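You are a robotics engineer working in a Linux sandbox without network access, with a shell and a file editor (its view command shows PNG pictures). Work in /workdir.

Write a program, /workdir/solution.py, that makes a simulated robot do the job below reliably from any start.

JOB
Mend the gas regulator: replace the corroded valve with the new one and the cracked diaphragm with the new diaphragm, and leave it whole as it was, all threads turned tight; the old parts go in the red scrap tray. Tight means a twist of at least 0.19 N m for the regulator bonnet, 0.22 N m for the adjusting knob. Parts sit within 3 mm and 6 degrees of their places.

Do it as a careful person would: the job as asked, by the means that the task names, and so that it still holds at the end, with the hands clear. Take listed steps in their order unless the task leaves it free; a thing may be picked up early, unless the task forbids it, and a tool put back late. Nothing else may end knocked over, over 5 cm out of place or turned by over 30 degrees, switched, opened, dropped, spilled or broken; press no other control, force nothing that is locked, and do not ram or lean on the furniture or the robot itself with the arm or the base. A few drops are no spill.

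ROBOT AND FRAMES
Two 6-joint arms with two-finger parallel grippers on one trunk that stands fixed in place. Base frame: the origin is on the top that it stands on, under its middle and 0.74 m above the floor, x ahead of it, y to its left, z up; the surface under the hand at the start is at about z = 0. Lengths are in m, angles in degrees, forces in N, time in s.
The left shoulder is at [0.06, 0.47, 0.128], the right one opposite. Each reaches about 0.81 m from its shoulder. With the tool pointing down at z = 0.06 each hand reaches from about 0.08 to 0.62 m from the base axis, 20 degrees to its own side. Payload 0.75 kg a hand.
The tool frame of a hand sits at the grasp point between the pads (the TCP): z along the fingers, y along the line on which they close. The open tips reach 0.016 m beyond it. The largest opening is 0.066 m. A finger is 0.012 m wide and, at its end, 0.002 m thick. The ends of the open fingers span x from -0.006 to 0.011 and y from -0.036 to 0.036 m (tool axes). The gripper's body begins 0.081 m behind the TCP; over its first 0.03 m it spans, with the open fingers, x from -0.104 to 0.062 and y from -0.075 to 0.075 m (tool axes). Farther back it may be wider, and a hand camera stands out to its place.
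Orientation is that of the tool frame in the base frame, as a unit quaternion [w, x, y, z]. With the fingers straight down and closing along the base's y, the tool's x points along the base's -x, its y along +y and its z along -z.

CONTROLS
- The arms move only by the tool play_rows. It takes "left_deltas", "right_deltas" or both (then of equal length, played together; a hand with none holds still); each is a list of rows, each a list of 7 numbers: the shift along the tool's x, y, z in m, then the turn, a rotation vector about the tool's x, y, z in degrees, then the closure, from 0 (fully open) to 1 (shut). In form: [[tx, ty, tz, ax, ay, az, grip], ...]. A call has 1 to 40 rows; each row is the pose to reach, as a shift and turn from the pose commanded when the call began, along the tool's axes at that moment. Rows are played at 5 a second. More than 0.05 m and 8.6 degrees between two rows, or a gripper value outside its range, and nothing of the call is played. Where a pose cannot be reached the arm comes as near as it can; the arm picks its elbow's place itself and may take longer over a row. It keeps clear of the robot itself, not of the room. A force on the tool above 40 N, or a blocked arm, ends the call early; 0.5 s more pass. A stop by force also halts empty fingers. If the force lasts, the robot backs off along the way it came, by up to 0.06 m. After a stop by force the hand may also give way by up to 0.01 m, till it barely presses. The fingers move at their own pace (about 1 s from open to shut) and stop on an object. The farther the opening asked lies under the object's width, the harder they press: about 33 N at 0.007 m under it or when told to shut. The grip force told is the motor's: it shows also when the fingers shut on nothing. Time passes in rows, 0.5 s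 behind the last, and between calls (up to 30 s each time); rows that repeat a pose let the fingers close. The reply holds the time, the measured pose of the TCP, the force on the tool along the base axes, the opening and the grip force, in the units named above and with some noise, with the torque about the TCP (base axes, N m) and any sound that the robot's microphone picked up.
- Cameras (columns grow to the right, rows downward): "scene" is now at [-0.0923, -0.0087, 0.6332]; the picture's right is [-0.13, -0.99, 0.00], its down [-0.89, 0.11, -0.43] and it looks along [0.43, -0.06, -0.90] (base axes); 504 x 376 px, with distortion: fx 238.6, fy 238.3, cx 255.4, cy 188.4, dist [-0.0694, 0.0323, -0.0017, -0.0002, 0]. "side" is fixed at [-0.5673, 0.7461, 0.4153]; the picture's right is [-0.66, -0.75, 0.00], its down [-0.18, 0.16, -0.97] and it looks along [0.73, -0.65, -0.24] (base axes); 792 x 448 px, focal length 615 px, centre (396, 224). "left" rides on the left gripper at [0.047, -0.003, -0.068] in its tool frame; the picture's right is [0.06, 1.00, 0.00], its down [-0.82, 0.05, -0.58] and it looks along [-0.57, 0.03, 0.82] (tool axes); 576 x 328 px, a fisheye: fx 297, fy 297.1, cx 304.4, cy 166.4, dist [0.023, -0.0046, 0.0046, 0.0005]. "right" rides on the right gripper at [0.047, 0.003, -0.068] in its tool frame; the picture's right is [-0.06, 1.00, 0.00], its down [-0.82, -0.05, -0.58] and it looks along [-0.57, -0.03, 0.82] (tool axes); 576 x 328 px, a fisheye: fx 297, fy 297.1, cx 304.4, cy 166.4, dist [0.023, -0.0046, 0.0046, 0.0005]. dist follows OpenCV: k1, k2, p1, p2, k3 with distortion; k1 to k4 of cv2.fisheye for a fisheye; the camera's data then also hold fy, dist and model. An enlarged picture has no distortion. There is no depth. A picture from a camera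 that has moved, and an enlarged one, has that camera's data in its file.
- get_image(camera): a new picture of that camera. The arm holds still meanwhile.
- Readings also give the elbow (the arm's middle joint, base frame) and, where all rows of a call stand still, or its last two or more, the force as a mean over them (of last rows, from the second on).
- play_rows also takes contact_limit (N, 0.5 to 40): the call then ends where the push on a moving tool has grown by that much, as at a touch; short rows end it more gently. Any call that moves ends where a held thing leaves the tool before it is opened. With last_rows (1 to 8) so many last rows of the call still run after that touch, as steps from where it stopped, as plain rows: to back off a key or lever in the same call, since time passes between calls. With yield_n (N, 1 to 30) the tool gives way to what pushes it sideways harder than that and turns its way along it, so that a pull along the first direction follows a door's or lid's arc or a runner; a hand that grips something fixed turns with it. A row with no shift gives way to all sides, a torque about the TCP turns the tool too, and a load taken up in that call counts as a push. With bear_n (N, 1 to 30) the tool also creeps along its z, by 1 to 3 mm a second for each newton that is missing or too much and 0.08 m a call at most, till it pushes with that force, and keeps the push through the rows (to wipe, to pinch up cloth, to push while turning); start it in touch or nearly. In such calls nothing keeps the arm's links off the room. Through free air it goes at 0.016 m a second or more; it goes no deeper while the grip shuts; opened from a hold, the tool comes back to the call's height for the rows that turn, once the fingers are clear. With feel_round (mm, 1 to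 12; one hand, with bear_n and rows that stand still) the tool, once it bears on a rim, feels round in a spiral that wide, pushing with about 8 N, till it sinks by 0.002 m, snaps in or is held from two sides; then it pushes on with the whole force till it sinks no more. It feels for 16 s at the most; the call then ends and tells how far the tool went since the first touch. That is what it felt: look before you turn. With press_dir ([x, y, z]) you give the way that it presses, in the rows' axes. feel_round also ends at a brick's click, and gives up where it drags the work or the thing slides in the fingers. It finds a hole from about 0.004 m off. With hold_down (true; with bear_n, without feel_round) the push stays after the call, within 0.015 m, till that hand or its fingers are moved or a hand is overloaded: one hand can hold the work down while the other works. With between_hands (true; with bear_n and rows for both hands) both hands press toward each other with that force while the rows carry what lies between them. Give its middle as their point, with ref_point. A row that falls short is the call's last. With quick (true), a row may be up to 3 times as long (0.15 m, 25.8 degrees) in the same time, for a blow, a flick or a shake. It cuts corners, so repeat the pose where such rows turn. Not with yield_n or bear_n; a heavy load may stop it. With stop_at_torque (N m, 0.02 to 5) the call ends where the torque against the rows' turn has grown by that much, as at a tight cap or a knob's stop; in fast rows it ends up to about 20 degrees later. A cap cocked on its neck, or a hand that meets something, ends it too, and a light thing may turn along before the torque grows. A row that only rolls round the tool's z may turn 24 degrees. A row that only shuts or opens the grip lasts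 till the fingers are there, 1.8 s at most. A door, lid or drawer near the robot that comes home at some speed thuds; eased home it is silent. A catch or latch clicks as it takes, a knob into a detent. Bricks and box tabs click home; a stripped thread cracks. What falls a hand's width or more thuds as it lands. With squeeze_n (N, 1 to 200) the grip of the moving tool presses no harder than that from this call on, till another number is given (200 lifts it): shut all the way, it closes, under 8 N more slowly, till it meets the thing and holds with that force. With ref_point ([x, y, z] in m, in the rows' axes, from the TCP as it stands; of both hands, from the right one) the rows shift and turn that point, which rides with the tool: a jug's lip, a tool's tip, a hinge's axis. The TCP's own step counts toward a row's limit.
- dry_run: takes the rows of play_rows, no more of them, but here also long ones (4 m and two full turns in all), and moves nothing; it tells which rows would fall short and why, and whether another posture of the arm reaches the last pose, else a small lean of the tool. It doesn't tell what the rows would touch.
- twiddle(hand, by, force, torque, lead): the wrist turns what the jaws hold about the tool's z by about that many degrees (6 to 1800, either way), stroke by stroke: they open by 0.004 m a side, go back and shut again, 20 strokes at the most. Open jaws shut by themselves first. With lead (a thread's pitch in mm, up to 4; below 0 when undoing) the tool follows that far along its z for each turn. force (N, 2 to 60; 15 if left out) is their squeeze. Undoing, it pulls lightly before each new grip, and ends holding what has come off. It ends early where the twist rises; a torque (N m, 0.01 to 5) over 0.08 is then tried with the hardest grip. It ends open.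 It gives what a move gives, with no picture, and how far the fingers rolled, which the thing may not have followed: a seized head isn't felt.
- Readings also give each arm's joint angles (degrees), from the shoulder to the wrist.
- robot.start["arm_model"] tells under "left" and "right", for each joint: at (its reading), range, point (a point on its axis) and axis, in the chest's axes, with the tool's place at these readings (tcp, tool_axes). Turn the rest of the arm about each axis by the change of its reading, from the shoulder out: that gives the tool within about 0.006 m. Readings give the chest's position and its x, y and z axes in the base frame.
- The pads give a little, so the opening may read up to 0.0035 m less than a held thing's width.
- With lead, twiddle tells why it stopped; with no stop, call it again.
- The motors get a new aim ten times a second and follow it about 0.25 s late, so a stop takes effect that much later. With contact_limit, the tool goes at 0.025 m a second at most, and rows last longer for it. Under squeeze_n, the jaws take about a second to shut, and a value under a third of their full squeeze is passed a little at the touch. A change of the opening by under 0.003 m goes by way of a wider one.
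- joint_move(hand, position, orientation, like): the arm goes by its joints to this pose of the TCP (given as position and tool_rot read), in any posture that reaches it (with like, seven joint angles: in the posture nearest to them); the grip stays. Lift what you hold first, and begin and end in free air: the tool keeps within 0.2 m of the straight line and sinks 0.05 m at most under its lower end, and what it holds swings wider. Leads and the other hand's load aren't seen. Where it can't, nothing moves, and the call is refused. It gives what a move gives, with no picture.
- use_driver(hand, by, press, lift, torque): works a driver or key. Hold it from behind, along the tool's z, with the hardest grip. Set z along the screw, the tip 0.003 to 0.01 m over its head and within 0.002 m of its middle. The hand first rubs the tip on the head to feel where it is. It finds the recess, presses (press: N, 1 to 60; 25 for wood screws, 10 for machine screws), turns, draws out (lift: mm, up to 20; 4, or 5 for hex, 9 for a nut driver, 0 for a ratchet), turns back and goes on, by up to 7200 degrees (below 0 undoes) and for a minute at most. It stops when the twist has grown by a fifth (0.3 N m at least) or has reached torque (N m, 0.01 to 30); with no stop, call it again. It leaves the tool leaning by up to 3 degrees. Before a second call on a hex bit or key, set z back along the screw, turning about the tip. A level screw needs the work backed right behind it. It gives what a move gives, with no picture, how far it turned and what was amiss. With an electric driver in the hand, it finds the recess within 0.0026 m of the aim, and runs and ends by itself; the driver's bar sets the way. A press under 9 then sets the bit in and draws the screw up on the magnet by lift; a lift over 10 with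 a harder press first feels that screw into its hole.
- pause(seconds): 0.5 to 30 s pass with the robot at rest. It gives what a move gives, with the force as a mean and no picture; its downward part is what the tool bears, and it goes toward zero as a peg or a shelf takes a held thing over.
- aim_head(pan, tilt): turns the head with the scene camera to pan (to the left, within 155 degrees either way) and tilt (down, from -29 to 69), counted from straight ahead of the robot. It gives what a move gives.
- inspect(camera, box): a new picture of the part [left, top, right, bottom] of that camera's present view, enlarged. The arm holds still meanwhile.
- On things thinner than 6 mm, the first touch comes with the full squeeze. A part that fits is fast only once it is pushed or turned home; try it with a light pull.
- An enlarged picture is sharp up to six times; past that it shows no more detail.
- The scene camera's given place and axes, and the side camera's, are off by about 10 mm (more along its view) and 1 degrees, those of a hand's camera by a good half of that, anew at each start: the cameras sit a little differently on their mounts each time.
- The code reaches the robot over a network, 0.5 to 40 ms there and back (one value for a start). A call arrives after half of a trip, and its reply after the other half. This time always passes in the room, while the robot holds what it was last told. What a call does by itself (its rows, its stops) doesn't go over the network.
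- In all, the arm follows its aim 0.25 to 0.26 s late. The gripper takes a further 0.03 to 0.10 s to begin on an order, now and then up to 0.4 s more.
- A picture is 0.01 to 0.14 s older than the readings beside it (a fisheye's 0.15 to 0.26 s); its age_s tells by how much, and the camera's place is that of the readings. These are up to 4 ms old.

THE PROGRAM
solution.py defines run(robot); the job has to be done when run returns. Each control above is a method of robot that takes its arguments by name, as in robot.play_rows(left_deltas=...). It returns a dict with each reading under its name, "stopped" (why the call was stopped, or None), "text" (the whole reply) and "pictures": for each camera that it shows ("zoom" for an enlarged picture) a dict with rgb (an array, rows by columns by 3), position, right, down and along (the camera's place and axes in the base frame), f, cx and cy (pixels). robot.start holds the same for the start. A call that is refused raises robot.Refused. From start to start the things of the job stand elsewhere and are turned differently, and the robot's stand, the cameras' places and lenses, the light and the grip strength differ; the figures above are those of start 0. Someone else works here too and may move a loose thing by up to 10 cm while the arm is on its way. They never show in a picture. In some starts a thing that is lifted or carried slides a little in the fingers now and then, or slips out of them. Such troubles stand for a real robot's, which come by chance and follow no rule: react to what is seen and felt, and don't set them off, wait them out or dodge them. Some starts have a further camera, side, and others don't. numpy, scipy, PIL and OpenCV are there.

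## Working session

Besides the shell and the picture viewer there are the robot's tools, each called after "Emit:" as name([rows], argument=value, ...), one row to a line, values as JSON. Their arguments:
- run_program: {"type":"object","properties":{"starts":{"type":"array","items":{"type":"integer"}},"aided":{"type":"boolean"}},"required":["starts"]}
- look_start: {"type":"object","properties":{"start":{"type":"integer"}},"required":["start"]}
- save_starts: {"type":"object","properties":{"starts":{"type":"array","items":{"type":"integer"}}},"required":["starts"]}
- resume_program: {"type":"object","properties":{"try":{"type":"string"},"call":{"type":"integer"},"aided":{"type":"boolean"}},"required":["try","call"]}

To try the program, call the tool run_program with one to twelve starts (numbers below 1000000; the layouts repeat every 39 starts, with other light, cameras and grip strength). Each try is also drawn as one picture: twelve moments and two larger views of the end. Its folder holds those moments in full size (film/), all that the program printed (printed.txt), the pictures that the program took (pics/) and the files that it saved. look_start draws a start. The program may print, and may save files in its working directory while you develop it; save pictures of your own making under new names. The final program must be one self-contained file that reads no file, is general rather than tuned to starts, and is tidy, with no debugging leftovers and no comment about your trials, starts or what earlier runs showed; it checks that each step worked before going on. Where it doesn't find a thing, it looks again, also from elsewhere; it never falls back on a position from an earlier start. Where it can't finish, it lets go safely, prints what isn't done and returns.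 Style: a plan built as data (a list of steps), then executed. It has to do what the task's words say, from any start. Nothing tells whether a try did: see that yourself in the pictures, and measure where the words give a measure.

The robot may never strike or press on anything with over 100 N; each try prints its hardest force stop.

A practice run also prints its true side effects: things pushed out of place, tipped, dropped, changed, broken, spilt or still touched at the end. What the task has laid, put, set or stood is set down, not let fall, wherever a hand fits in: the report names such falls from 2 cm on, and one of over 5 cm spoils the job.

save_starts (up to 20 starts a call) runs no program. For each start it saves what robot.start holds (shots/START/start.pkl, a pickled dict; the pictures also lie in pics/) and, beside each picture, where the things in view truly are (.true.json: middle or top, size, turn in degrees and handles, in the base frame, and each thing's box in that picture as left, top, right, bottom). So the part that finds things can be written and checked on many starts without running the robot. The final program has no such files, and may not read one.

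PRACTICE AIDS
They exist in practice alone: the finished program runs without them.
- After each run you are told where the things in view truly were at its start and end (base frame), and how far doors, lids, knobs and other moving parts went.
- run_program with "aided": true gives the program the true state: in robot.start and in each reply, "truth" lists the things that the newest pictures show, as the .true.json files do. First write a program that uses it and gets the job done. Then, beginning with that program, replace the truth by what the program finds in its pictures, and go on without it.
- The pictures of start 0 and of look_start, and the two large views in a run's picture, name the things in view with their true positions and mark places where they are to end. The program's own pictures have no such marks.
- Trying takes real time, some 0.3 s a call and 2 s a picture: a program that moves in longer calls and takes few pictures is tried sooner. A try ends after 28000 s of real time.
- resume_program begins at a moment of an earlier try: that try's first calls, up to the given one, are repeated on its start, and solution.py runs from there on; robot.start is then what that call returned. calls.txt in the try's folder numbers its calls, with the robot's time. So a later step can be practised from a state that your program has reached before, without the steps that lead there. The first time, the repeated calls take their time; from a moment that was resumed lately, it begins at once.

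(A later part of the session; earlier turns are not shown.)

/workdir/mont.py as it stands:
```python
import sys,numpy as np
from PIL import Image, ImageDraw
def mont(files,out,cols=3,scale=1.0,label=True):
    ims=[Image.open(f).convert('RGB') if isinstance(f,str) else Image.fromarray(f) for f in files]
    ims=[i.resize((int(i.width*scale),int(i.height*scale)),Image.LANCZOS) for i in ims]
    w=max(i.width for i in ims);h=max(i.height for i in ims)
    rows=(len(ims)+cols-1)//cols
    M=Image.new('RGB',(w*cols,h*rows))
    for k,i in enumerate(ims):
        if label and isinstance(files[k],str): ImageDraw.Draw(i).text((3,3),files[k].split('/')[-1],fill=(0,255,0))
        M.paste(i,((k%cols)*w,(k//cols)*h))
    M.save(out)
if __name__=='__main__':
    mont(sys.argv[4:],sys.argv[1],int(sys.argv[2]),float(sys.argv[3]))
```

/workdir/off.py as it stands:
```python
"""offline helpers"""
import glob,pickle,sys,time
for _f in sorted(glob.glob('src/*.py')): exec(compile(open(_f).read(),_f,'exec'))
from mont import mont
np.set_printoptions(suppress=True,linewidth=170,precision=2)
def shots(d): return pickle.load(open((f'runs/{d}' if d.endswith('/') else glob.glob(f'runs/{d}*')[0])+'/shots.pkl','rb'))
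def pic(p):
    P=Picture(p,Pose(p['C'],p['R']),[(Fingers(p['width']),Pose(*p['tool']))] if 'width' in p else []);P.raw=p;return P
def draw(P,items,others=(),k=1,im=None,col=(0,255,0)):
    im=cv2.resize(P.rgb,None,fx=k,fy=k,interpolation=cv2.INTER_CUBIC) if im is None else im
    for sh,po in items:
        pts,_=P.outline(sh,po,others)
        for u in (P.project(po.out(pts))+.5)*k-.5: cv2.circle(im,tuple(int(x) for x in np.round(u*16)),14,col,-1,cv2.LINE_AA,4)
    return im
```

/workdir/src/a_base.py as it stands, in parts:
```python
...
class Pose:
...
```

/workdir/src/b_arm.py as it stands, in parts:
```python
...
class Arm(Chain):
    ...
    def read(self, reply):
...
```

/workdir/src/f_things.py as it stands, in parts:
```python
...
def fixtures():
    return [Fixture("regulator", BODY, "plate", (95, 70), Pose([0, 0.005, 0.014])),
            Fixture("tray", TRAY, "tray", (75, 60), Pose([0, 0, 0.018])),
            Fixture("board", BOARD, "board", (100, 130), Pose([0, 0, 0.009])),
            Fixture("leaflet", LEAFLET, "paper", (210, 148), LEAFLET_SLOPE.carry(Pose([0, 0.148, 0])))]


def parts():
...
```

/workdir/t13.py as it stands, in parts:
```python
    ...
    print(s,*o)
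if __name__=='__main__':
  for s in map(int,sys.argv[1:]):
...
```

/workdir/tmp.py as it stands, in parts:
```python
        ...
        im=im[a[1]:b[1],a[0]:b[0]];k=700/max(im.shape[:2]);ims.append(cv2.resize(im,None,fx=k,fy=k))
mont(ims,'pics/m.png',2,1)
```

```bash
cd /workdir && ls runs/018_start0 && wc -l runs/018_start0/log.txt && grep -v '^\[[0-9]*\]       ' runs/018_start0/log.txt | cut -c1-170 | head -120
```

```text
calls.txt
dev.pkl
film
film.png
log.txt
pics
printed.txt
solution.py
944 runs/018_start0/log.txt
[0] STEP 0 find the cameras' places and the things  real 0s cpu 1s
[1]      open 66 -> 66.0 at [ 305.7 -177.1  296.3] Tz -0.03
[3]      open 66 -> 66.0 at [337.2 104.9 231.3] Tz -0.02
[54]    fit regulator 0.39 [238.3 -26.   -0.3] yaw -93.2
[55]    fit tray 0.46 [ 327.2 -279.9    0.2] yaw -82.7
[56]    fit board 0.80 [247.8 268.3  -1.2] yaw -91.8
[57]    fit leaflet 0.74 [434.9  34.9   0.1] yaw -91.7
[57] STEP 1 find the new valve  real 226s cpu 28s
[59]    fit regulator 0.40 [238.3 -25.9  -0.3] yaw -93.2
[60]    fit tray 0.47 [ 327.3 -280.     0.1] yaw -82.6
[61]    fit board 0.80 [247.8 268.3  -1.1] yaw -91.8
[62]    fit leaflet 0.74 [434.9  34.9   0.1] yaw -91.7
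[70]    see new valve n34 0.61 [ 53.4 144.3  -1. ] tilt 0.3@143  TRUE [0.059, 0.146, 0.011] t0
[70] STEP 2 find the new diaphragm  real 250s cpu 33s
[74]    fit regulator 0.39 [238.3 -25.9  -0.3] yaw -93.2
[75]    fit tray 0.47 [ 327.2 -280.     0.2] yaw -82.6
[76]    fit board 0.80 [247.8 268.3  -1.1] yaw -91.8
[77]    fit leaflet 0.74 [434.9  34.9   0.1] yaw -91.7
[85]    see new diaphragm n34 0.67 [296.8 128.6  -0.3] tilt 0.1@-68  TRUE [0.302, 0.129, 0.01] t0
[85] STEP 3 unscrew the bonnet  real 284s cpu 40s
[87]      open 55 -> 55.1 at [ 328.4 -424.8  248.6] Tz -0.03
[89]    fit regulator 0.62 [239.  -24.7   0.3] yaw -93.2
[89]    see bonnet n1 0.36 [238.9 -25.   58.8] tilt 0.2@47  TRUE [0.242, -0.025, 0.093] t0
[89]    see bonnet n34 0.37 [238.9 -25.   58.7] tilt 0.2@64  TRUE [0.242, -0.025, 0.093] t0
[101]     creep True miss [-0.6  0.2 -0.6]
[102]      open 0 -> 43.9 at [239.2 -24.6 124.2] Tz 0.02
[105]      open 55 -> 55.9 at [240.2 -24.8 125.5] Tz -0.05
[115]     creep True miss [ 0.3  0.4 -0.6]
[116]      open 0 -> 43.7 at [239.1 -24.6 126.1] Tz -0.02
[119]      open 55 -> 55.6 at [240.  -24.9 127.8] Tz 0.00
[129]     creep True miss [-0.1 -0.   0.1]
[130]      open 0 -> 43.7 at [239.1 -25.4 127.6] Tz 0.02
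[133]      open 55 -> 55.6 at [239.6 -25.5 129.5] Tz 0.03
[142]     creep True miss [-0.1  0.5  0.1]
[143]      open 0 -> 43.4 at [239.4 -23.6 129.8] Tz 0.00
[148]     creep True miss [ 0.8  0.1 -0.3]
[151]     creep True miss [-0.5 -0.4  0.3]
[152]      open 55 -> 55.1 at [239.7 -24.5 132.2] Tz 0.01
[153] STEP 4 lay the bonnet aside  real 754s cpu 47s
[153]   grasp bonnet right [235.9 -26.7 129.8] yaw -149 lean 0 rise 64 cpu 0.2
[155]    fit regulator 0.63 [238.6 -26.1   0.3] yaw -93.1
[155]    see bonnet n1 0.39 [238.4 -26.2  63.1] tilt 0.6@35  TRUE [0.242, -0.025, 0.098] t0
[155]    see bonnet n34 0.38 [238.4 -26.2  63.1] tilt 0.6@36  TRUE [0.242, -0.025, 0.098] t0
[167]     creep True miss [ 0.  -0.8 -0.6]
[168]      open 0 -> 44.2 at [235.8 -28.3 127.4] Tz -0.02
[190]     creep True miss [ 0.5 -0.2  0.3]
[191]    fit regulator 0.52 [239.1 -26.3   0.4] yaw -93.0
[191]    see bonnet n1 0.35 [239.3 -26.7 127.2] tilt 0.4@24 inhand [ 3.9 -0.4 64.7] slant 0.4 TRUE [0.243, -0.026, 0.162] t0
[191]    see bonnet n44 0.35 [239.3 -26.8 128. ] tilt 0.5@35 inhand [ 3.9 -0.3 63.9] slant 0.4 TRUE [0.243, -0.026, 0.162] t0
[193]    see bonnet n1 0.37 [ 184.6 -186.2   30. ] tilt 0.1@119 inhand [ 3.8 -0.3 64.3] slant 0.4 TRUE [0.187, -0.185, 0.065] t1
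[193]    see bonnet n44 0.37 [ 184.6 -186.2   30. ] tilt 0.1@119 inhand [ 3.8 -0.3 64.3] slant 0.4 TRUE [0.187, -0.185, 0.065] t1
[197]     creep True miss [-0.1  0.4  0.6]
[198]      open 58 -> 58.2 at [ 181.8 -186.6   64.2] Tz -0.02
[200]    see bonnet n1 0.35 [ 184.6 -184.3   -0.3] tilt 0.5@14  TRUE [0.188, -0.183, 0.035] t0
[200]    see bonnet n34 0.36 [ 184.6 -184.3   -0.3] tilt 0.5@24  TRUE [0.188, -0.183, 0.035] t0
[200] STEP 5 lay the button aside  real 889s cpu 61s
[200]   grasp button right [235.8 -27.8 125.9] yaw -156 lean 0 rise 19 cpu 0.2
[201]      open 44 -> 44.2 at [ 182.5 -185.7  121. ] Tz 0.05
[203]    fit regulator 0.70 [239.1 -25.7   0.3] yaw -92.9
[203]    see button n1 0.60 [239.  -25.7 100.8] tilt 0.0@-54  TRUE [0.242, -0.025, 0.108] t0
[208]     creep True miss [ 0.  -0.2  0.2]
[209]      open 0 -> 30.7 at [235.6 -26.7 125.3] Tz -0.03
[214]     creep True miss [0.2 0.4 0.4]
[215]    fit regulator 0.67 [239.2 -25.8   0.4] yaw -92.8
[215]    see button n1 0.55 [238.9 -24.8 119.7] tilt 0.2@-136 inhand [ 3.5  0.1 24.5] slant 0.6 TRUE [0.242, -0.024, 0.127] t0
[217]    see button n1 0.52 [365.7 -49.9  39.3] tilt 0.7@-128 inhand [ 3.5  0.  24.5] slant 0.6 TRUE [0.369, -0.05, 0.047] t1
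[222]     creep True miss [-0.2  0.7  0.5]
[223]      open 45 -> 44.7 at [360.8 -51.8  24.7] Tz -0.03
[225]    see button n1 0.61 [364.3 -49.8  -0.1] tilt 0.2@-18  TRUE [0.368, -0.05, 0.008] t0
[225] STEP 6 lay the spring aside  real 938s cpu 64s
[225]   grasp spring right [236.4 -28.4 110.4] yaw -136 lean 0 rise 28 cpu 0.2
[227]    fit regulator 0.69 [238.7 -26.3  -0.1] yaw -92.8
[227]    see spring n1 0.47 [238.8 -25.6  68.8] tilt 0.7@-3  TRUE [0.243, -0.025, 0.088] t0
[236]     creep True miss [ 0.2 -0.8  0.1]
[237]      open 0 -> 30.7 at [237.2 -27.8 109.9] Tz 0.03
[249]     creep True miss [ 0.4  0.6 -0.4]
[250]    fit regulator 0.66 [238.8 -25.8  -0.1] yaw -92.8
[250]    see spring n1 0.50 [239.9 -25.   97.3] tilt 0.6@34 inhand [ 2.9 -0.2 39.7] slant 1.0 TRUE [0.243, -0.024, 0.115] t0
[252]    see spring n1 0.53 [110.2 -95.6  32.5] tilt 0.4@-131 inhand [ 3.2 -0.3 39.5] slant 0.9 TRUE [0.113, -0.094, 0.05] t1
[257]     creep False miss [0.  0.3 2.1]
[258]      open 45 -> 44.7 at [106.5 -93.3  41.2] Tz 0.00
[260]    see spring n1 0.54 [110.  -94.7   1.7] tilt 0.1@-57  TRUE [0.113, -0.093, 0.019] t0
[260] STEP 7 lay the ring aside  real 1001s cpu 66s
[260]   grasp ring right [235.3 -24.9  90.4] yaw 164 lean 0 rise 28 cpu 0.2
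[261]      open 58 -> 57.7 at [106.6 -94.   65.7] Tz -0.04
[263]    fit regulator 0.66 [239.3 -25.4   0.1] yaw -93.3
[263]    see ring n1 0.64 [239.8 -25.   68.5] tilt 0.2@-41  TRUE [0.243, -0.025, 0.075] t0
[270]     creep True miss [0.9 0.4 0.3]
[271]      open 0 -> 44.2 at [236.  -24.5  89.9] Tz -0.05
[281]     creep True miss [-0.  -0.4  0.5]
[282]    fit regulator 0.65 [238.9 -26.1   0.2] yaw -93.5
[282]    see ring n1 0.71 [239.5 -25.8  97.3] tilt 0.3@-86 inhand [ 3.7 -0.1 21.2] slant 0.5 TRUE [0.243, -0.025, 0.103] t0
[284]    see ring n1 0.65 [ 365.3 -139.5   35.9] tilt 0.5@-127 inhand [ 3.7 -0.1 21.2] slant 0.6 TRUE [0.368, -0.139, 0.042] t1
[290]     creep True miss [0.2 0.3 0.4]
[291]      open 58 -> 58.2 at [ 363.2 -137.6   21.1] Tz 0.05
[293]    see ring n1 0.72 [ 365.8 -139.7   -0.1] tilt 0.2@-24  TRUE [0.369, -0.14, 0.006] t0
[293] STEP 8 scrap the cracked diaphragm  real 1059s cpu 69s
[293]   grasp cracked diaphragm right [235.3 -25.8  91.2] yaw 173 lean 0 rise 26 cpu 6.8
[294]      open 34 -> 34.3 at [ 362.9 -138.2   39.7] Tz 0.00
[296]    fit regulator 0.65 [239.  -25.9   0.2] yaw -93.4
[296]    see cracked diaphragm n1 0.54 [239.7 -25.5  66.1] tilt 0.2@164  TRUE [0.243, -0.025, 0.075] t0
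[308]     creep True miss [-0.5 -0.   0.8]
[309]      open 0 -> 21.3 at [235.5 -25.   92.1] Tz 0.05
[314]     creep True miss [ 0.4 -0.1  0.7]
[315]    fit regulator 0.66 [238.9 -26.3   0.2] yaw -93.2
[315]    see cracked diaphragm n1 0.58 [239.7 -25.5  92.5] tilt 0.2@176 inhand [ 4.  -0.  26.1] slant 0.4 TRUE [0.243, -0.025, 0.102] t0
[317]    fit tray 0.38 [ 327.2 -279.9    0.2] yaw -82.6
[318]    see cracked diaphragm n1 0.63 [ 322.4 -249.6   38.9] tilt 0.4@-112 inhand [ 4. -0. 26.] slant 0.3 TRUE [0.324, -0.25, 0.048] t0
[323]     creep True miss [-1.  -0.8  0.1]
[324]      open 35 -> 35.4 at [ 319.1 -248.3   29.9] Tz 0.00
[326]    see cracked diaphragm n1 0.66 [ 322.2 -250.2    3.7] tilt 0.1@-169  TRUE [0.325, -0.25, 0.014] t0
[326] STEP 9 scrap the corroded valve  real 1120s cpu 79s
[326]   grasp corroded valve right [235.3 -26.6  88.7] yaw -178 lean 0 rise 20 cpu 4.4
[327]      open 26 -> 26.3 at [ 321.2 -246.9   52.3] Tz 0.00
[329]    fit regulator 0.66 [238.7 -25.9   0.2] yaw -93.5
[329]    see corroded valve n1 0.44 [238.8 -25.7  58.1] tilt 0.2@-97  TRUE [0.243, -0.025, 0.069] t0
[343]     creep True miss [-0.2  0.4  0.2]
[344]      open 0 -> 12.5 at [235.2 -25.6  89.1] Tz 0.03
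[348]     creep True miss [ 0.   0.4 -0.8]
[349]    fit regulator 0.65 [238.9 -26.    0. ] yaw -93.2
```

View /workdir/runs/018_start0/film.png

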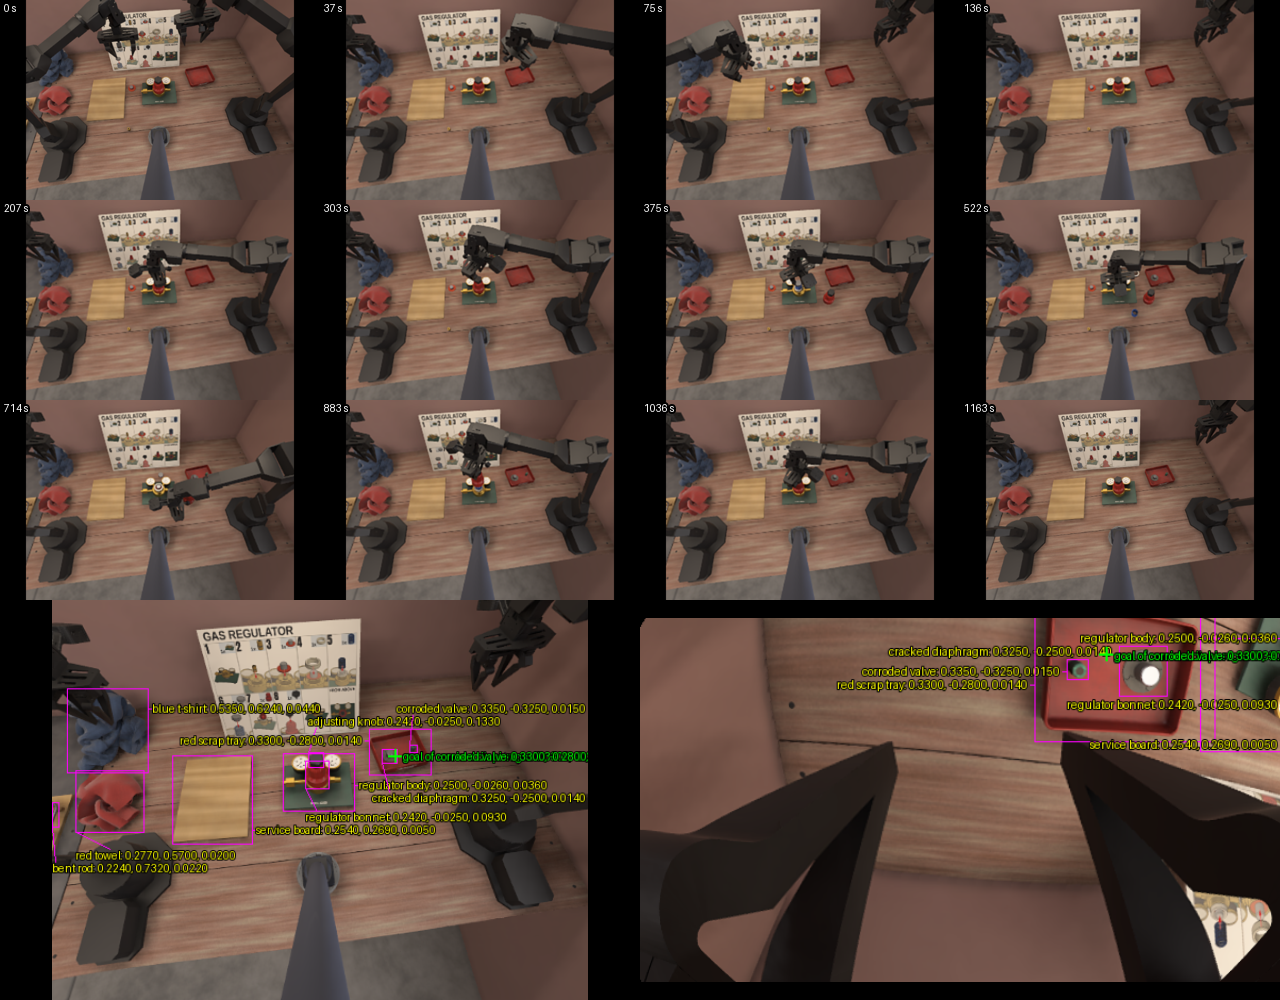

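```bash
cd /workdir && L=runs/018_start0/log.txt; grep -E 'STEP|END' $L | cut -c1-90 | tail -12; awk '/STEP 10/,/STEP 16/' $L | grep -E 'see|MISHAP|creep False|REPLY' | grep -v 'bonnet n[34]4' | cut -c1-165
```

```text
[293] STEP 8 scrap the cracked diaphragm  real 1059s cpu 69s
[326] STEP 9 scrap the corroded valve  real 1120s cpu 79s
[360] STEP 10 fit the new valve  real 1180s cpu 86s
[393] STEP 11 fit the new diaphragm  real 1253s cpu 92s
[446] STEP 12 put the ring back  real 1347s cpu 96s
[492] STEP 13 put the spring back  real 1442s cpu 100s
[566] STEP 14 put the button back  real 1609s cpu 105s
[631] STEP 15 put the bonnet back  real 1725s cpu 109s
[693] STEP 16 tighten the bonnet  real 1881s cpu 134s
[837] STEP 17 tighten the knob  real 2227s cpu 145s
[856] STEP 18 take the hands away  real 2260s cpu 153s
[857] END real 2267s
[364]    see new valve n1 0.67 [ 53.6 144.7  -1. ] tilt 0.2@158  TRUE [0.059, 0.146, 0.011] t0
[378]    see new valve n1 0.66 [ 53.6 144.7  19.2] tilt 0.4@-174 inhand [ 2.7  0.1 29.7] slant 0.4 TRUE [0.059, 0.146, 0.031] t0
[380]    see new valve n1 0.08 [239.4 -25.   75.2] tilt 0.5@71 inhand [ 2.6 -0.  30.8] slant 0.3 TRUE [0.244, -0.025, 0.086] t0
[380]    see new valve n44 0.14 [243.4 -28.9  72.3] tilt 10.2@135 inhand [-3.   0.1 33.7] slant 10.4 TRUE [0.244, -0.025, 0.086] t0
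[380]   MISHAP the new valve is not clearly seen in the hand
[382]    see new valve n1 0.57 [238.8 -25.2  68.7] tilt 0.2@98 inhand [ 2.8  0.  30.5] slant 0.1 TRUE [0.244, -0.025, 0.079] t0
[390]    see new valve n1 0.47 [237.8 -25.3  57.6] tilt 0.9@-118 inhand [ 2.4  0.3 31.1] slant 0.8 TRUE [0.242, -0.025, 0.069] t1
[393]    see new valve n1 0.66 [238.2 -25.6  57.5] tilt 1.0@176  TRUE [0.242, -0.025, 0.069] t0
[396]    see new diaphragm n1 0.66 [296.6 128.4  -0.2] tilt 0.2@96  TRUE [0.302, 0.129, 0.01] t0
[422]    see new diaphragm n1 0.62 [296.7 128.8  22.8] tilt 0.2@105 inhand [ 3.2 -0.  24.7] slant 0.2 TRUE [0.302, 0.129, 0.032] t0
[424]    see new diaphragm n1 0.53 [237.3 -24.5  93.1] tilt 0.8@136 inhand [ 3.3 -0.  24.7] slant 0.2 TRUE [0.242, -0.024, 0.103] t1
[443]    see new diaphragm n1 0.52 [237.7 -26.5  66.3] tilt 0.3@-30 inhand [ 3.2 -0.  24.6] slant 0.1 TRUE [0.243, -0.026, 0.076] t0
[446]    see new diaphragm n1 0.60 [238.1 -26.4  66. ] tilt 0.1@142  TRUE [0.243, -0.026, 0.076] t0
[450]    see ring n1 0.74 [ 365.7 -139.6   -0.4] tilt 0.2@-16  TRUE [0.369, -0.14, 0.006] t0
[461]    see ring n1 0.69 [ 366.3 -140.5   18. ] tilt 0.3@-174 inhand [ 3.3 -0.  21. ] slant 0.2 TRUE [0.369, -0.141, 0.024] t0
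[463]    see ring n1 0.67 [234.7 -25.2  96.8] tilt 0.3@-34 inhand [ 3.4  0.  20.9] slant 0.2 TRUE [0.238, -0.024, 0.103] t0
[489]    see ring n1 0.67 [238.3 -26.7  68.5] tilt 0.0@-65 inhand [ 3.3  0.  20.9] slant 0.2 TRUE [0.242, -0.026, 0.074] t0
[492]    see ring n1 0.61 [238.4 -26.5  68.9] tilt 0.3@-72  TRUE [0.242, -0.026, 0.075] t0
[495]    see spring n1 0.60 [109.3 -95.3   1.7] tilt 0.3@-55  TRUE [0.113, -0.093, 0.019] t0
[513]    see spring n1 0.57 [108.4 -96.   27.4] tilt 0.8@-37 inhand [ 4.7  0.1 40.3] slant 0.4 TRUE [0.112, -0.093, 0.045] t0
[515]    see spring n1 0.49 [236.7 -29.1  91.5] tilt 0.8@108 inhand [ 4.9 -0.  40.1] slant 0.3 TRUE [0.24, -0.027, 0.109] t1
[526]     creep False miss [-0.  -0.1  3.4]
[527]    see spring n1 0.45 [238.  -27.5  70.2] tilt 1.0@-108 inhand [ 4.3  0.2 40.3] slant 1.2 TRUE [0.242, -0.027, 0.087] t1
[534]   MISHAP the spring does not go into its seat
[536]    see spring n1 0.53 [239.9 -24.9  96.9] tilt 0.4@138 inhand [ 4.8  0.  40.4] slant 0.3 TRUE [0.244, -0.023, 0.114] t0
[562]     creep False miss [ 0.7 -0.3  1.4]
[563]    see spring n1 0.52 [239.3 -26.5  70. ] tilt 0.3@-98 inhand [ 4.7  0.1 40.3] slant 0.4 TRUE [0.244, -0.025, 0.087] t0
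[566]    see spring n1 0.56 [238.9 -26.9  70. ] tilt 0.5@40  TRUE [0.243, -0.025, 0.088] t0
[568]    see button n1 0.59 [364.2 -50.   -0.3] tilt 0.2@-37  TRUE [0.368, -0.05, 0.008] t0
[602]    see button n1 0.47 [365.2 -50.6  18.2] tilt 0.3@-1 inhand [ 3.9 -0.  23.7] slant 0.6 TRUE [0.369, -0.051, 0.026] t0
[604]    see button n1 0.55 [237.  -26.1 110.2] tilt 0.4@50 inhand [ 3.9  0.  23.6] slant 0.5 TRUE [0.241, -0.025, 0.117] t0
[628]    see button n1 0.55 [238.8 -26.  101. ] tilt 0.2@-23 inhand [ 3.9  0.  23.6] slant 0.6 TRUE [0.243, -0.025, 0.108] t0
[631]    see button n1 0.62 [238.9 -26.5 101. ] tilt 0.4@5  TRUE [0.243, -0.025, 0.108] t0
[634]    see bonnet n1 0.42 [ 184.7 -185.2   -0.7] tilt 0.4@-104  TRUE [0.188, -0.183, 0.035] t0
[660]    see bonnet n1 0.38 [ 184.4 -184.    52.5] tilt 0.5@-80 inhand [ 2.6 -0.  65. ] slant 0.3 TRUE [0.187, -0.182, 0.087] t0
[662]    see bonnet n1 0.38 [240.9 -26.7 126.1] tilt 0.3@-128 inhand [ 2.6 -0.  64.8] slant 0.4 TRUE [0.245, -0.026, 0.161] t0
[683]    see bonnet n1 0.40 [238.2 -27.4  83.2] tilt 0.2@111 inhand [ 2.7  0.  64.7] slant 0.4 TRUE [0.242, -0.026, 0.118] t1
[690]    see bonnet n1 0.39 [238.7 -26.5  63.1] tilt 0.4@-96 inhand [ 2.3  0.5 64.9] slant 0.9 TRUE [0.242, -0.025, 0.098] t0
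[693]    see bonnet n1 0.38 [238.5 -26.5  63.5] tilt 0.5@-90  TRUE [0.242, -0.025, 0.098] t0
```

```bash
cd /workdir && L=runs/018_start0/log.txt; awk '/STEP 16/,/END/' $L | grep -vE 'see|fit' | awk '/ n3 /{c++; if(c%6!=0) next} {print}' | cut -c1-125 | tail -62; awk '/STEP 3 /,/STEP 4/' $L | grep -E ' n(40|6[0-9]) ' | cut -c1-125
```

```text
[775]       r n1 at [238.5 -25.7 127.9] err [-0.4  0.   0.3] q5 -158 F [-1.5 -4.7 -1.2] Tz -0.02 w 55.1
[776]       r n1 at [240.1 -25.3 126.6] err [1.2 0.4 0.2] q5 -158 F [-0.1 -2.   1.8] Tz 0.03 w 55.1
[777]       r n1 at [238.1 -25.7 126.4] err [-0.8  0.   0.1] q5 -158 F [ 1.  -0.8  0.6] Tz 0.01 w 55.1
[778]       r n1 at [238.9 -26.  126.3] err [-0.  -0.3 -0.2] q5 -158 F [ 0.7 -0.5  0.8] Tz 0.02 w 55.1
[778]     creep True miss [ 0.  -0.3 -0.3]
[779]      open 0 -> 42.9 at [238.9 -25.9 126.2] Tz 0.03
[783]       r n3 at [239.1 -26.2 125.7] err [ 0.2 -0.3  1.7] q5 -98 F [-0.8 -0.4  6.5] Tz 0.10 w 42.9
[789]       r n3 at [238.8 -26.7 125.3] err [-0.1 -0.7  1.8] q5 -8 F [-0.9  0.9  7.5] Tz 0.13 w 42.9
[795]       r n3 at [238.6 -26.2 124.8] err [-0.3 -0.3  1.7] q5 82 F [-0.2  0.5  6.7] Tz 0.10 w 42.9
[801]       r n3 at [238.8 -25.9 124.3] err [-0.1  0.1  1.5] q5 172 F [-1.  -0.4  7.2] Tz 0.13 w 42.9
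[802]      open 55 -> 55.1 at [239.3 -25.6 124.5] Tz -0.03
[804]       r n67 at [239.6 -23.9 124.6] err [ 0.8  1.8 -0.7] q5 -158 F [-0.2 -1.5  1.3] Tz -0.07 w 55.1
[805]       r n1 at [238.3 -27.7 121.2] err [-0.6 -2.  -3.4] q5 -158 F [1.9 6.7 0.5] Tz -0.08 w 55.1
[806]       r n1 at [238.8 -25.9 121. ] err [-0.1 -0.2 -0.2] q5 -158 F [1.6 4.7 0.7] Tz -0.05 w 55.1
[807]       r n1 at [239.7 -25.5 125.8] err [0.8 0.2 0.5] q5 -158 F [ 0.2 -0.3 -1.5] Tz -0.01 w 55.1
[808]       r n1 at [239.6 -24.9 126.8] err [0.7 0.8 1.1] q5 -158 F [-0.4 -1.  -2. ] Tz 0.03 w 55.1
[809]       r n1 at [239.6 -24.9 127. ] err [ 0.7  0.8 -0.3] q5 -158 F [ 1.1  2.8 -0.6] Tz 0.04 w 55.1
[810]       r n1 at [237.6 -25.9 129. ] err [-1.3 -0.1  1.2] q5 -158 F [-0.5 -1.5 -2.7] Tz -0.03 w 55.1
[811]       r n1 at [238.7 -26.2 126.3] err [-0.2 -0.5 -2.7] q5 -158 F [3.6 5.5 0.5] Tz 0.02 w 55.1
[812]       r n1 at [238.7 -26.4 126.3] err [-0.2 -0.7  0.8] q5 -158 F [2.7 6.  0. ] Tz -0.02 w 55.1
[813]       r n1 at [238.7 -26.5 126.4] err [-0.2 -0.7  0.5] q5 -158 F [ 1.7  2.3 -0.6] Tz 0.04 w 55.1
[814]       r n1 at [238.9 -24.9 125.7] err [ 0.   0.9 -0.7] q5 -158 F [1.5 4.4 0.3] Tz -0.01 w 55.1
[815]       r n1 at [239.6 -25.9 126.1] err [ 0.7 -0.2 -0.5] q5 -158 F [-0.4 -0.1 -1.3] Tz 0.02 w 55.1
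[816]       r n1 at [239.4 -25.6 129. ] err [0.5 0.1 2. ] q5 -158 F [ 0.7  1.5 -1.8] Tz 0.01 w 55.1
[817]       r n1 at [238.4 -25.7 126.4] err [-0.5  0.   1.1] q5 -158 F [1.5 2.1 1.4] Tz 0.03 w 55.1
[818]       r n1 at [238.2 -25.5 125.1] err [-0.7  0.2  0.4] q5 -158 F [1.  1.8 0.8] Tz 0.01 w 55.1
[819]       r n1 at [238.9 -25.7 127. ] err [0.  0.  1.9] q5 -158 F [-2.3 -5.5 -1.7] Tz 0.03 w 55.1
[820]       r n1 at [239.4 -25.7 123.8] err [ 0.5  0.  -1.8] q5 -158 F [1.5 1.4 1.1] Tz 0.03 w 55.1
[821]       r n1 at [238.6 -26.1 126.7] err [-0.3 -0.4  1.4] q5 -158 F [-2.1 -5.6 -1. ] Tz 0.02 w 55.1
[822]       r n1 at [239.  -26.5 122.6] err [ 0.1 -0.8 -2.6] q5 -158 F [ 0.6 -0.9  0.8] Tz 0.01 w 55.1
[823]       r n1 at [238.5 -26.4 122.4] err [-0.4 -0.7  0.4] q5 -158 F [0.6 0.  0.3] Tz -0.01 w 55.1
[824]       r n1 at [239.1 -25.2 121.9] err [ 0.3  0.5 -0.5] q5 -158 F [1.2 2.2 1.5] Tz -0.04 w 55.1
[825]       r n1 at [238.7 -25.7 124.5] err [-0.2  0.   0.1] q5 -158 F [-2.5 -4.  -0.8] Tz -0.01 w 55.1
[825]     creep True miss [-0.2  0.  -0.7]
[826]      open 0 -> 42.9 at [239.3 -25.5 125.7] Tz -0.12
[832]       r n1 at [239.4 -26.6 125.1] err [ 0.1 -1.1  1.7] q5 -79 F [0.2 0.1 7.5] Tz 0.36 w 42.9
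[833]       r n1 at [239.4 -26.6 125.1] err [ 0.1 -1.1  1.8] q5 -74 F [ 0.1 -2.2  6.5] Tz 0.43 w 42.9
[834]       r n1 at [239.4 -26.7 125.1] err [ 0.1 -1.2  1.8] q5 -69 F [1.7 1.1 7.7] Tz 0.45 w 42.9
[835]      open 55 -> 55.1 at [239.4 -27.  125.3] Tz -0.08
[836]       r n8 at [239.6 -26.3 178.9] err [ 0.2  0.7 -3.1] q5 -70 F [ 0.  -0.5 -2.1] Tz -0.04 w 55.1
[837] STEP 17 tighten the knob  real 2227s cpu 145s
[838]      open 48 -> 48.1 at [239.9 -26.2 180.6] Tz -0.02
[839]       r n14 at [238.9 -26.4 178.7] err [-0.4 -0.3  0.7] q5 -159 F [ 1.5  3.  -0.4] Tz -0.03 w 48.1
[841]       r n1 at [240.  -26.6 179.4] err [1.6 0.4 0.7] q5 -159 F [3.2 6.2 0.6] Tz -0.02 w 48.1
[842]       r n1 at [237.9 -27.1 179. ] err [-0.5 -0.1 -0.3] q5 -159 F [2.9 4.8 1.2] Tz -0.05 w 48.1
[843]       r n1 at [239.1 -27.4 171.3] err [ 0.7 -0.5 -0.4] q5 -159 F [3.2 6.1 1.5] Tz -0.06 w 48.1
[844]       r n1 at [238.8 -26.6 174.9] err [0.4 0.3 2.6] q5 -159 F [-0.1 -2.  -2.6] Tz 0.00 w 48.1
[845]       r n1 at [236.8 -27.  165.3] err [-1.6 -0.  -2.9] q5 -159 F [2.7 6.2 0.8] Tz -0.04 w 48.1
[846]       r n1 at [238.2 -27.1 167.7] err [-0.1 -0.1  2.4] q5 -159 F [-0.6 -5.2 -1.5] Tz -0.03 w 48.1
[847]       r n1 at [238.2 -26.3 163.3] err [-0.1  0.7  3.6] q5 -159 F [0.1 1.3 1.3] Tz -0.05 w 48.1
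[848]       r n1 at [238.6 -27.6 161.6] err [ 0.2 -0.7 -1.7] q5 -159 F [-0.6 -1.7  0.1] Tz -0.03 w 48.1
[849]       r n1 at [238.7 -25.9 156.7] err [0.4 1.  2.5] q5 -159 F [-0.2  0.5  2.2] Tz -0.03 w 48.1
[850]       r n1 at [237.9 -28.  155. ] err [-0.5 -1.  -1.2] q5 -159 F [-0.2 -2.6  0.2] Tz -0.05 w 48.1
[851]       r n1 at [238.9 -26.6 153.6] err [ 0.5  0.3 -0.6] q5 -159 F [0.  1.  1.4] Tz -0.04 w 48.1
[851]     creep True miss [ 0.5  0.4 -0.5]
[852]      open 0 -> 33.3 at [238.3 -26.5 152.6] Tz -0.02
[853]       r n3 at [238.5 -26.4 152.5] err [0.2 0.2 1.9] q5 -144 F [3.7 4.9 3.2] Tz 0.77 w 34.3
[854]      open 48 -> 48.1 at [237.8 -26.5 152. ] Tz -0.06
[855]       r n4 at [237.4 -26.9 178.6] err [-0.4 -0.4 -3.4] q5 -144 F [ 0.7 -0.3 -2.9] Tz 0.07 w 48.1
[856] STEP 18 take the hands away  real 2260s cpu 153s
[857]       r n33 at [ 327.9 -419.6  252.7] err [-2.1  0.4  2.7] q5 8 F [3.2 0.7 1.9] Tz 0.04 w 48.1
[857] END real 2267s
[104]       r n67 at [240.  -25.  125.5] err [ 0.8 -0.4 -0.1] q5 -158 F [-0.1  0.  -3.8] Tz -0.07 w 43.7
[107]       r n67 at [239.3 -23.7 127.8] err [0.2 1.2 1.1] q5 171 F [-0.4 -1.8 -1. ] Tz 0.08 w 55.9
[118]       r n67 at [239.9 -24.9 127.7] err [ 0.8 -0.3  0.2] q5 -158 F [ 1.3  0.6 -4.7] Tz -0.10 w 43.7
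[121]       r n67 at [239.  -24.3 129.7] err [-0.1  0.5  1.7] q5 172 F [ 0.9  1.4 -0.1] Tz 0.04 w 55.6
[132]       r n67 at [239.5 -25.5 129.4] err [ 0.4 -0.2  0.5] q5 -158 F [-0.8 -1.5 -5.2] Tz -0.09 w 43.7
[135]       r n67 at [239.3 -23.2 129.9] err [0.2 1.6 0.5] q5 171 F [-1.5 -1.3 -0.1] Tz 0.03 w 55.6
[145]       r n67 at [240.1 -24.2 131.8] err [ 0.7 -0.5  1.2] q5 -158 F [-0.1 -2.4 -0.1] Tz -0.07 w 43.2
```

```bash
cd /workdir
cat > v.py <<'E'
"""v.py RUN cols scale call[r]... : pictures of a run with their fits (r = raw)"""
from off import *
from PIL import Image
SH={t.name:t.shape for t in fixtures()+parts()}
def pics(run): return {p['call']:p for p in pickle.load(open(f'runs/{run}/dev.pkl','rb'))[1]}
def load(run,call,D=None):
    p=dict((D or pics(run))[call]);p['rgb']=np.array(Image.open(f'runs/{run}/pics/{call:03d}_zoom.png').convert('RGB'))
    P=pic(p);P.table=p['table'];P.fits=[(n,Pose(o,a),s) for n,o,a,s in p['fits']];return P
if __name__=='__main__':
    run=sys.argv[1];D=pics(run);ims=[]
    for c in sys.argv[4:]:
        P=load(run,int(c.rstrip('r')),D);im=P.rgb.copy()
        if not c.endswith('r'):
            best={}
            for n,po,s in P.fits:
                if s>best.get(n,(None,-1))[1]: best[n]=(po,s)
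            for n,(po,s) in best.items(): im=draw(P,[(SH[n],po)],im=im,col=(0,255,255) if n in('regulator','tray') else (0,255,0))
        cv2.putText(im,c,(4,24),0,.9,(0,255,0),2);ims.append(im)
    mont(ims,'pics/m.png',int(sys.argv[2]),float(sys.argv[3]))
E
ls runs/018_start0/pics | sed -n '12,14p;200,201p'; grep -E '^\[(380|382|527|563|515)\]' runs/018_start0/log.txt | grep fit; python3 v.py 018_start0 3 .9 380r 382r 227r 260 527 495r
```

```text
007_zoom.png
008_zoom.json
008_zoom.png
505_zoom.png
507_zoom.json
[380]    fit regulator 0.63 [237.2 -24.8  -1.1] yaw -93.1
[382]    fit regulator 0.61 [237.4 -25.3   0. ] yaw -93.3
[515]    fit regulator 0.62 [237.7 -28.4  -1.5] yaw -93.4
[527]    fit regulator 0.31 [238.9 -24.8  -0.9] yaw -93.8
[563]    fit regulator 0.59 [238.5 -26.5  -0.1] yaw -93.3Traceback (most recent call last):
  File "/workdir/v.py", line 12, in <module>
    P=load(run,int(c.rstrip('r')),D);im=P.rgb.copy()
  File "/workdir/v.py", line 7, in load
    p=dict((D or pics(run))[call]);p['rgb']=np.array(Image.open(f'runs/{run}/pics/{call:03d}_zoom.png').convert('RGB'))
                                                     ~~~~~~~~~~^^^^^^^^^^^^^^^^^^^^^^^^^^^^^^^^^^^^^^^^
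    fp = builtins.open(filename, "rb")
FileNotFoundError: [Errno 2] No such file or directory: 'runs/018_start0/pics/380_zoom.png'
```

View /workdir/pics/m.png

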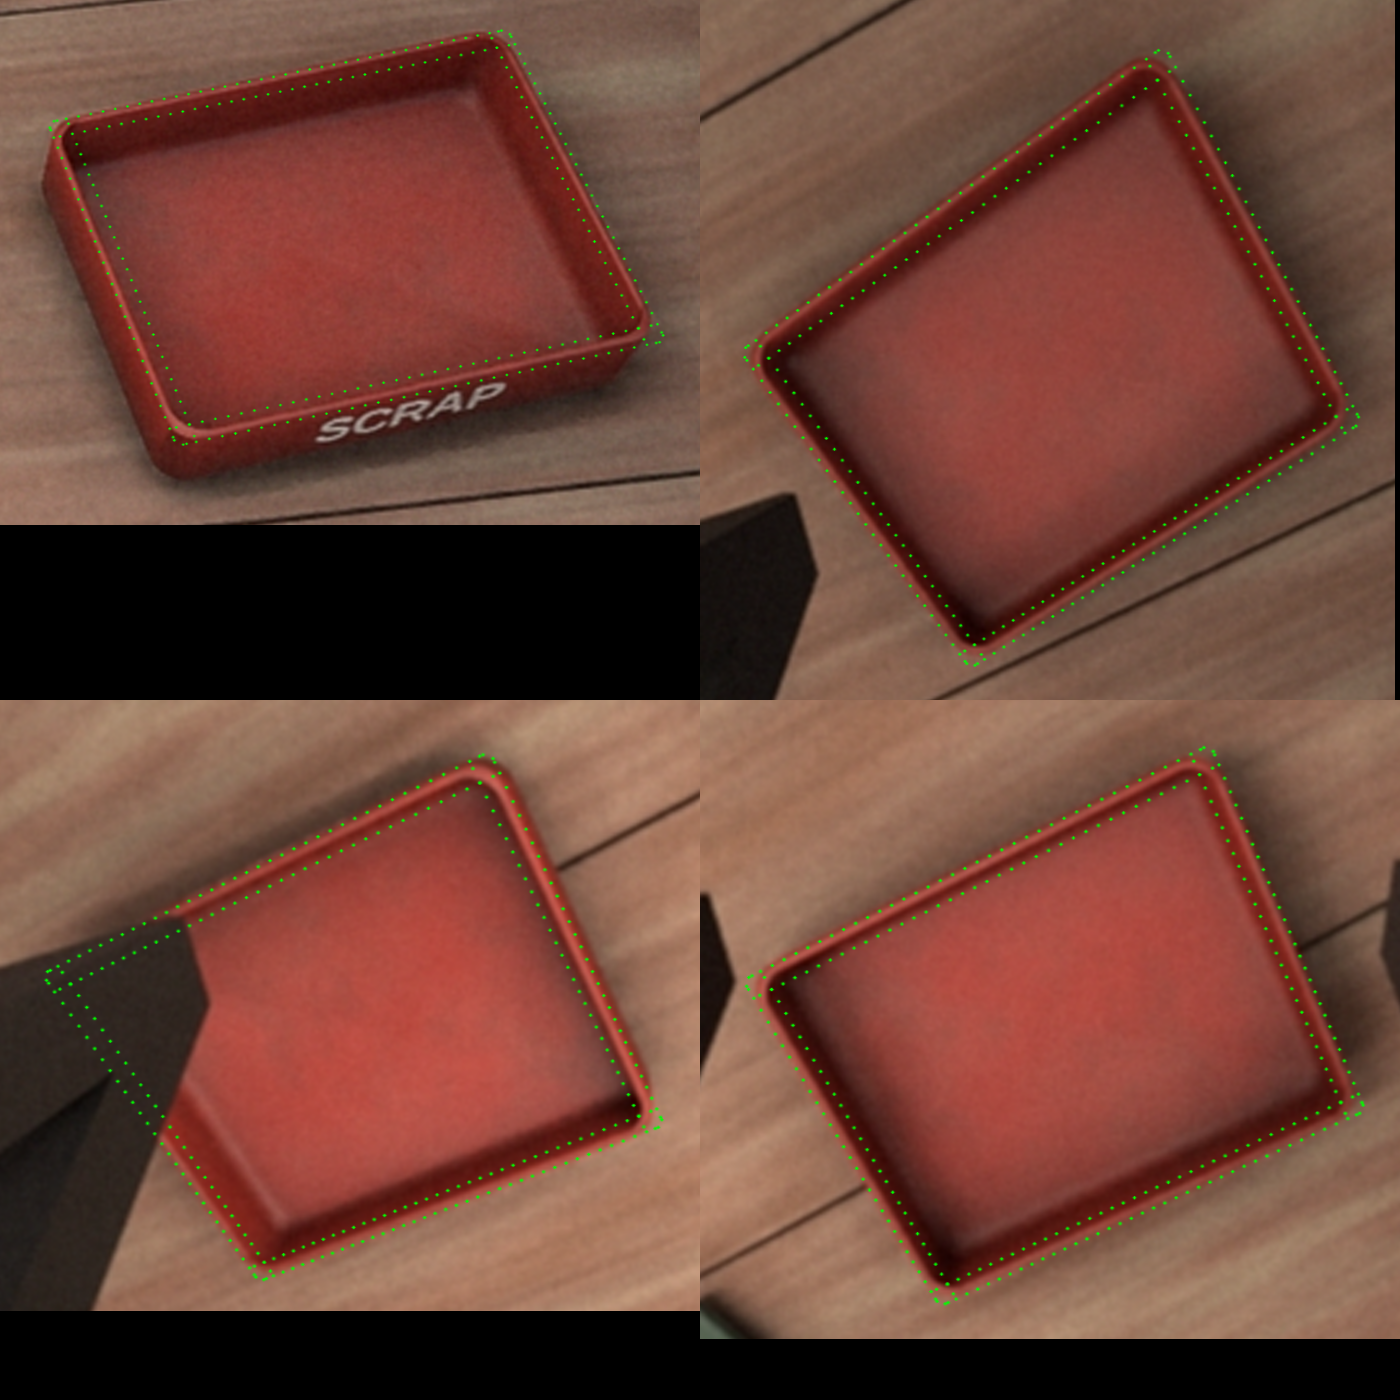

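```bash
cd /workdir && ls runs/018_start0/pics | grep png | tr '\n' ' ' | sed 's/_zoom.png//g' | cut -c1-500; echo; grep inspect runs/018_start0/calls.txt | cut -d' ' -f1 | tr '\n' ' ' | cut -c1-400
```

```text
000_left.png 000_right.png 000_scene.png 000_side.png 006 007 008 009 010 011 014 016 019 021 024 026 029 031 034 037 041 043 046 048 051 053 056 058 061 064 066 068 069 070 071 072 073 074 076 077 078 079 080 081 082 083 086 087 089 090 091 093 094 095 096 097 098 099 100 102 107 185 223 225 233 236 249 251 259 261 285 288 296 299 319 321 330 334 353 356 357 365 368 389 391 392 400 405 419 421 424 432 435 438 465 467 486 490 494 505 507 534 537 540 559 561 573 582 610 613 615 650 652 676 680 68

5 6 7 8 9 10 12 14 16 18 20 22 24 26 28 30 33 35 37 39 41 43 45 47 49 51 53 54 55 56 57 58 59 60 61 62 63 64 65 66 67 68 70 71 73 74 75 76 77 78 79 80 81 82 83 85 89 155 191 193 200 203 215 217 225 227 250 252 260 263 282 284 293 296 315 317 318 326 329 349 351 352 360 364 378 380 382 390 393 396 422 424 443 446 450 461 463 489 492 495 513 515 527 536 563 566 568 602 604 628 631 634 660 662 683 69
```

```bash
cd /workdir && python3 - <<'E'
s=open('v.py').read()
s=s.replace("""def pics(run): return {p['call']:p for p in pickle.load(open(f'runs/{run}/dev.pkl','rb'))[1]}""","""def pics(run):
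    L=pickle.load(open(f'runs/{run}/dev.pkl','rb'))[1];F=sorted(glob.glob(f'runs/{run}/pics/*_zoom.png'),key=lambda f:int(f.split('/')[-1].split('_')[0]))
    return {p['call']:dict(p,file=f) for p,f in zip(L,F[len(F)-len(L):])}""")
s=s.replace("Image.open(f'runs/{run}/pics/{call:03d}_zoom.png')","Image.open(p['file'])")
open('v.py','w').write(s)
E
python3 v.py 018_start0 3 .9 380r 382r 227r 260 527 495r
```

```text
(no output)
```

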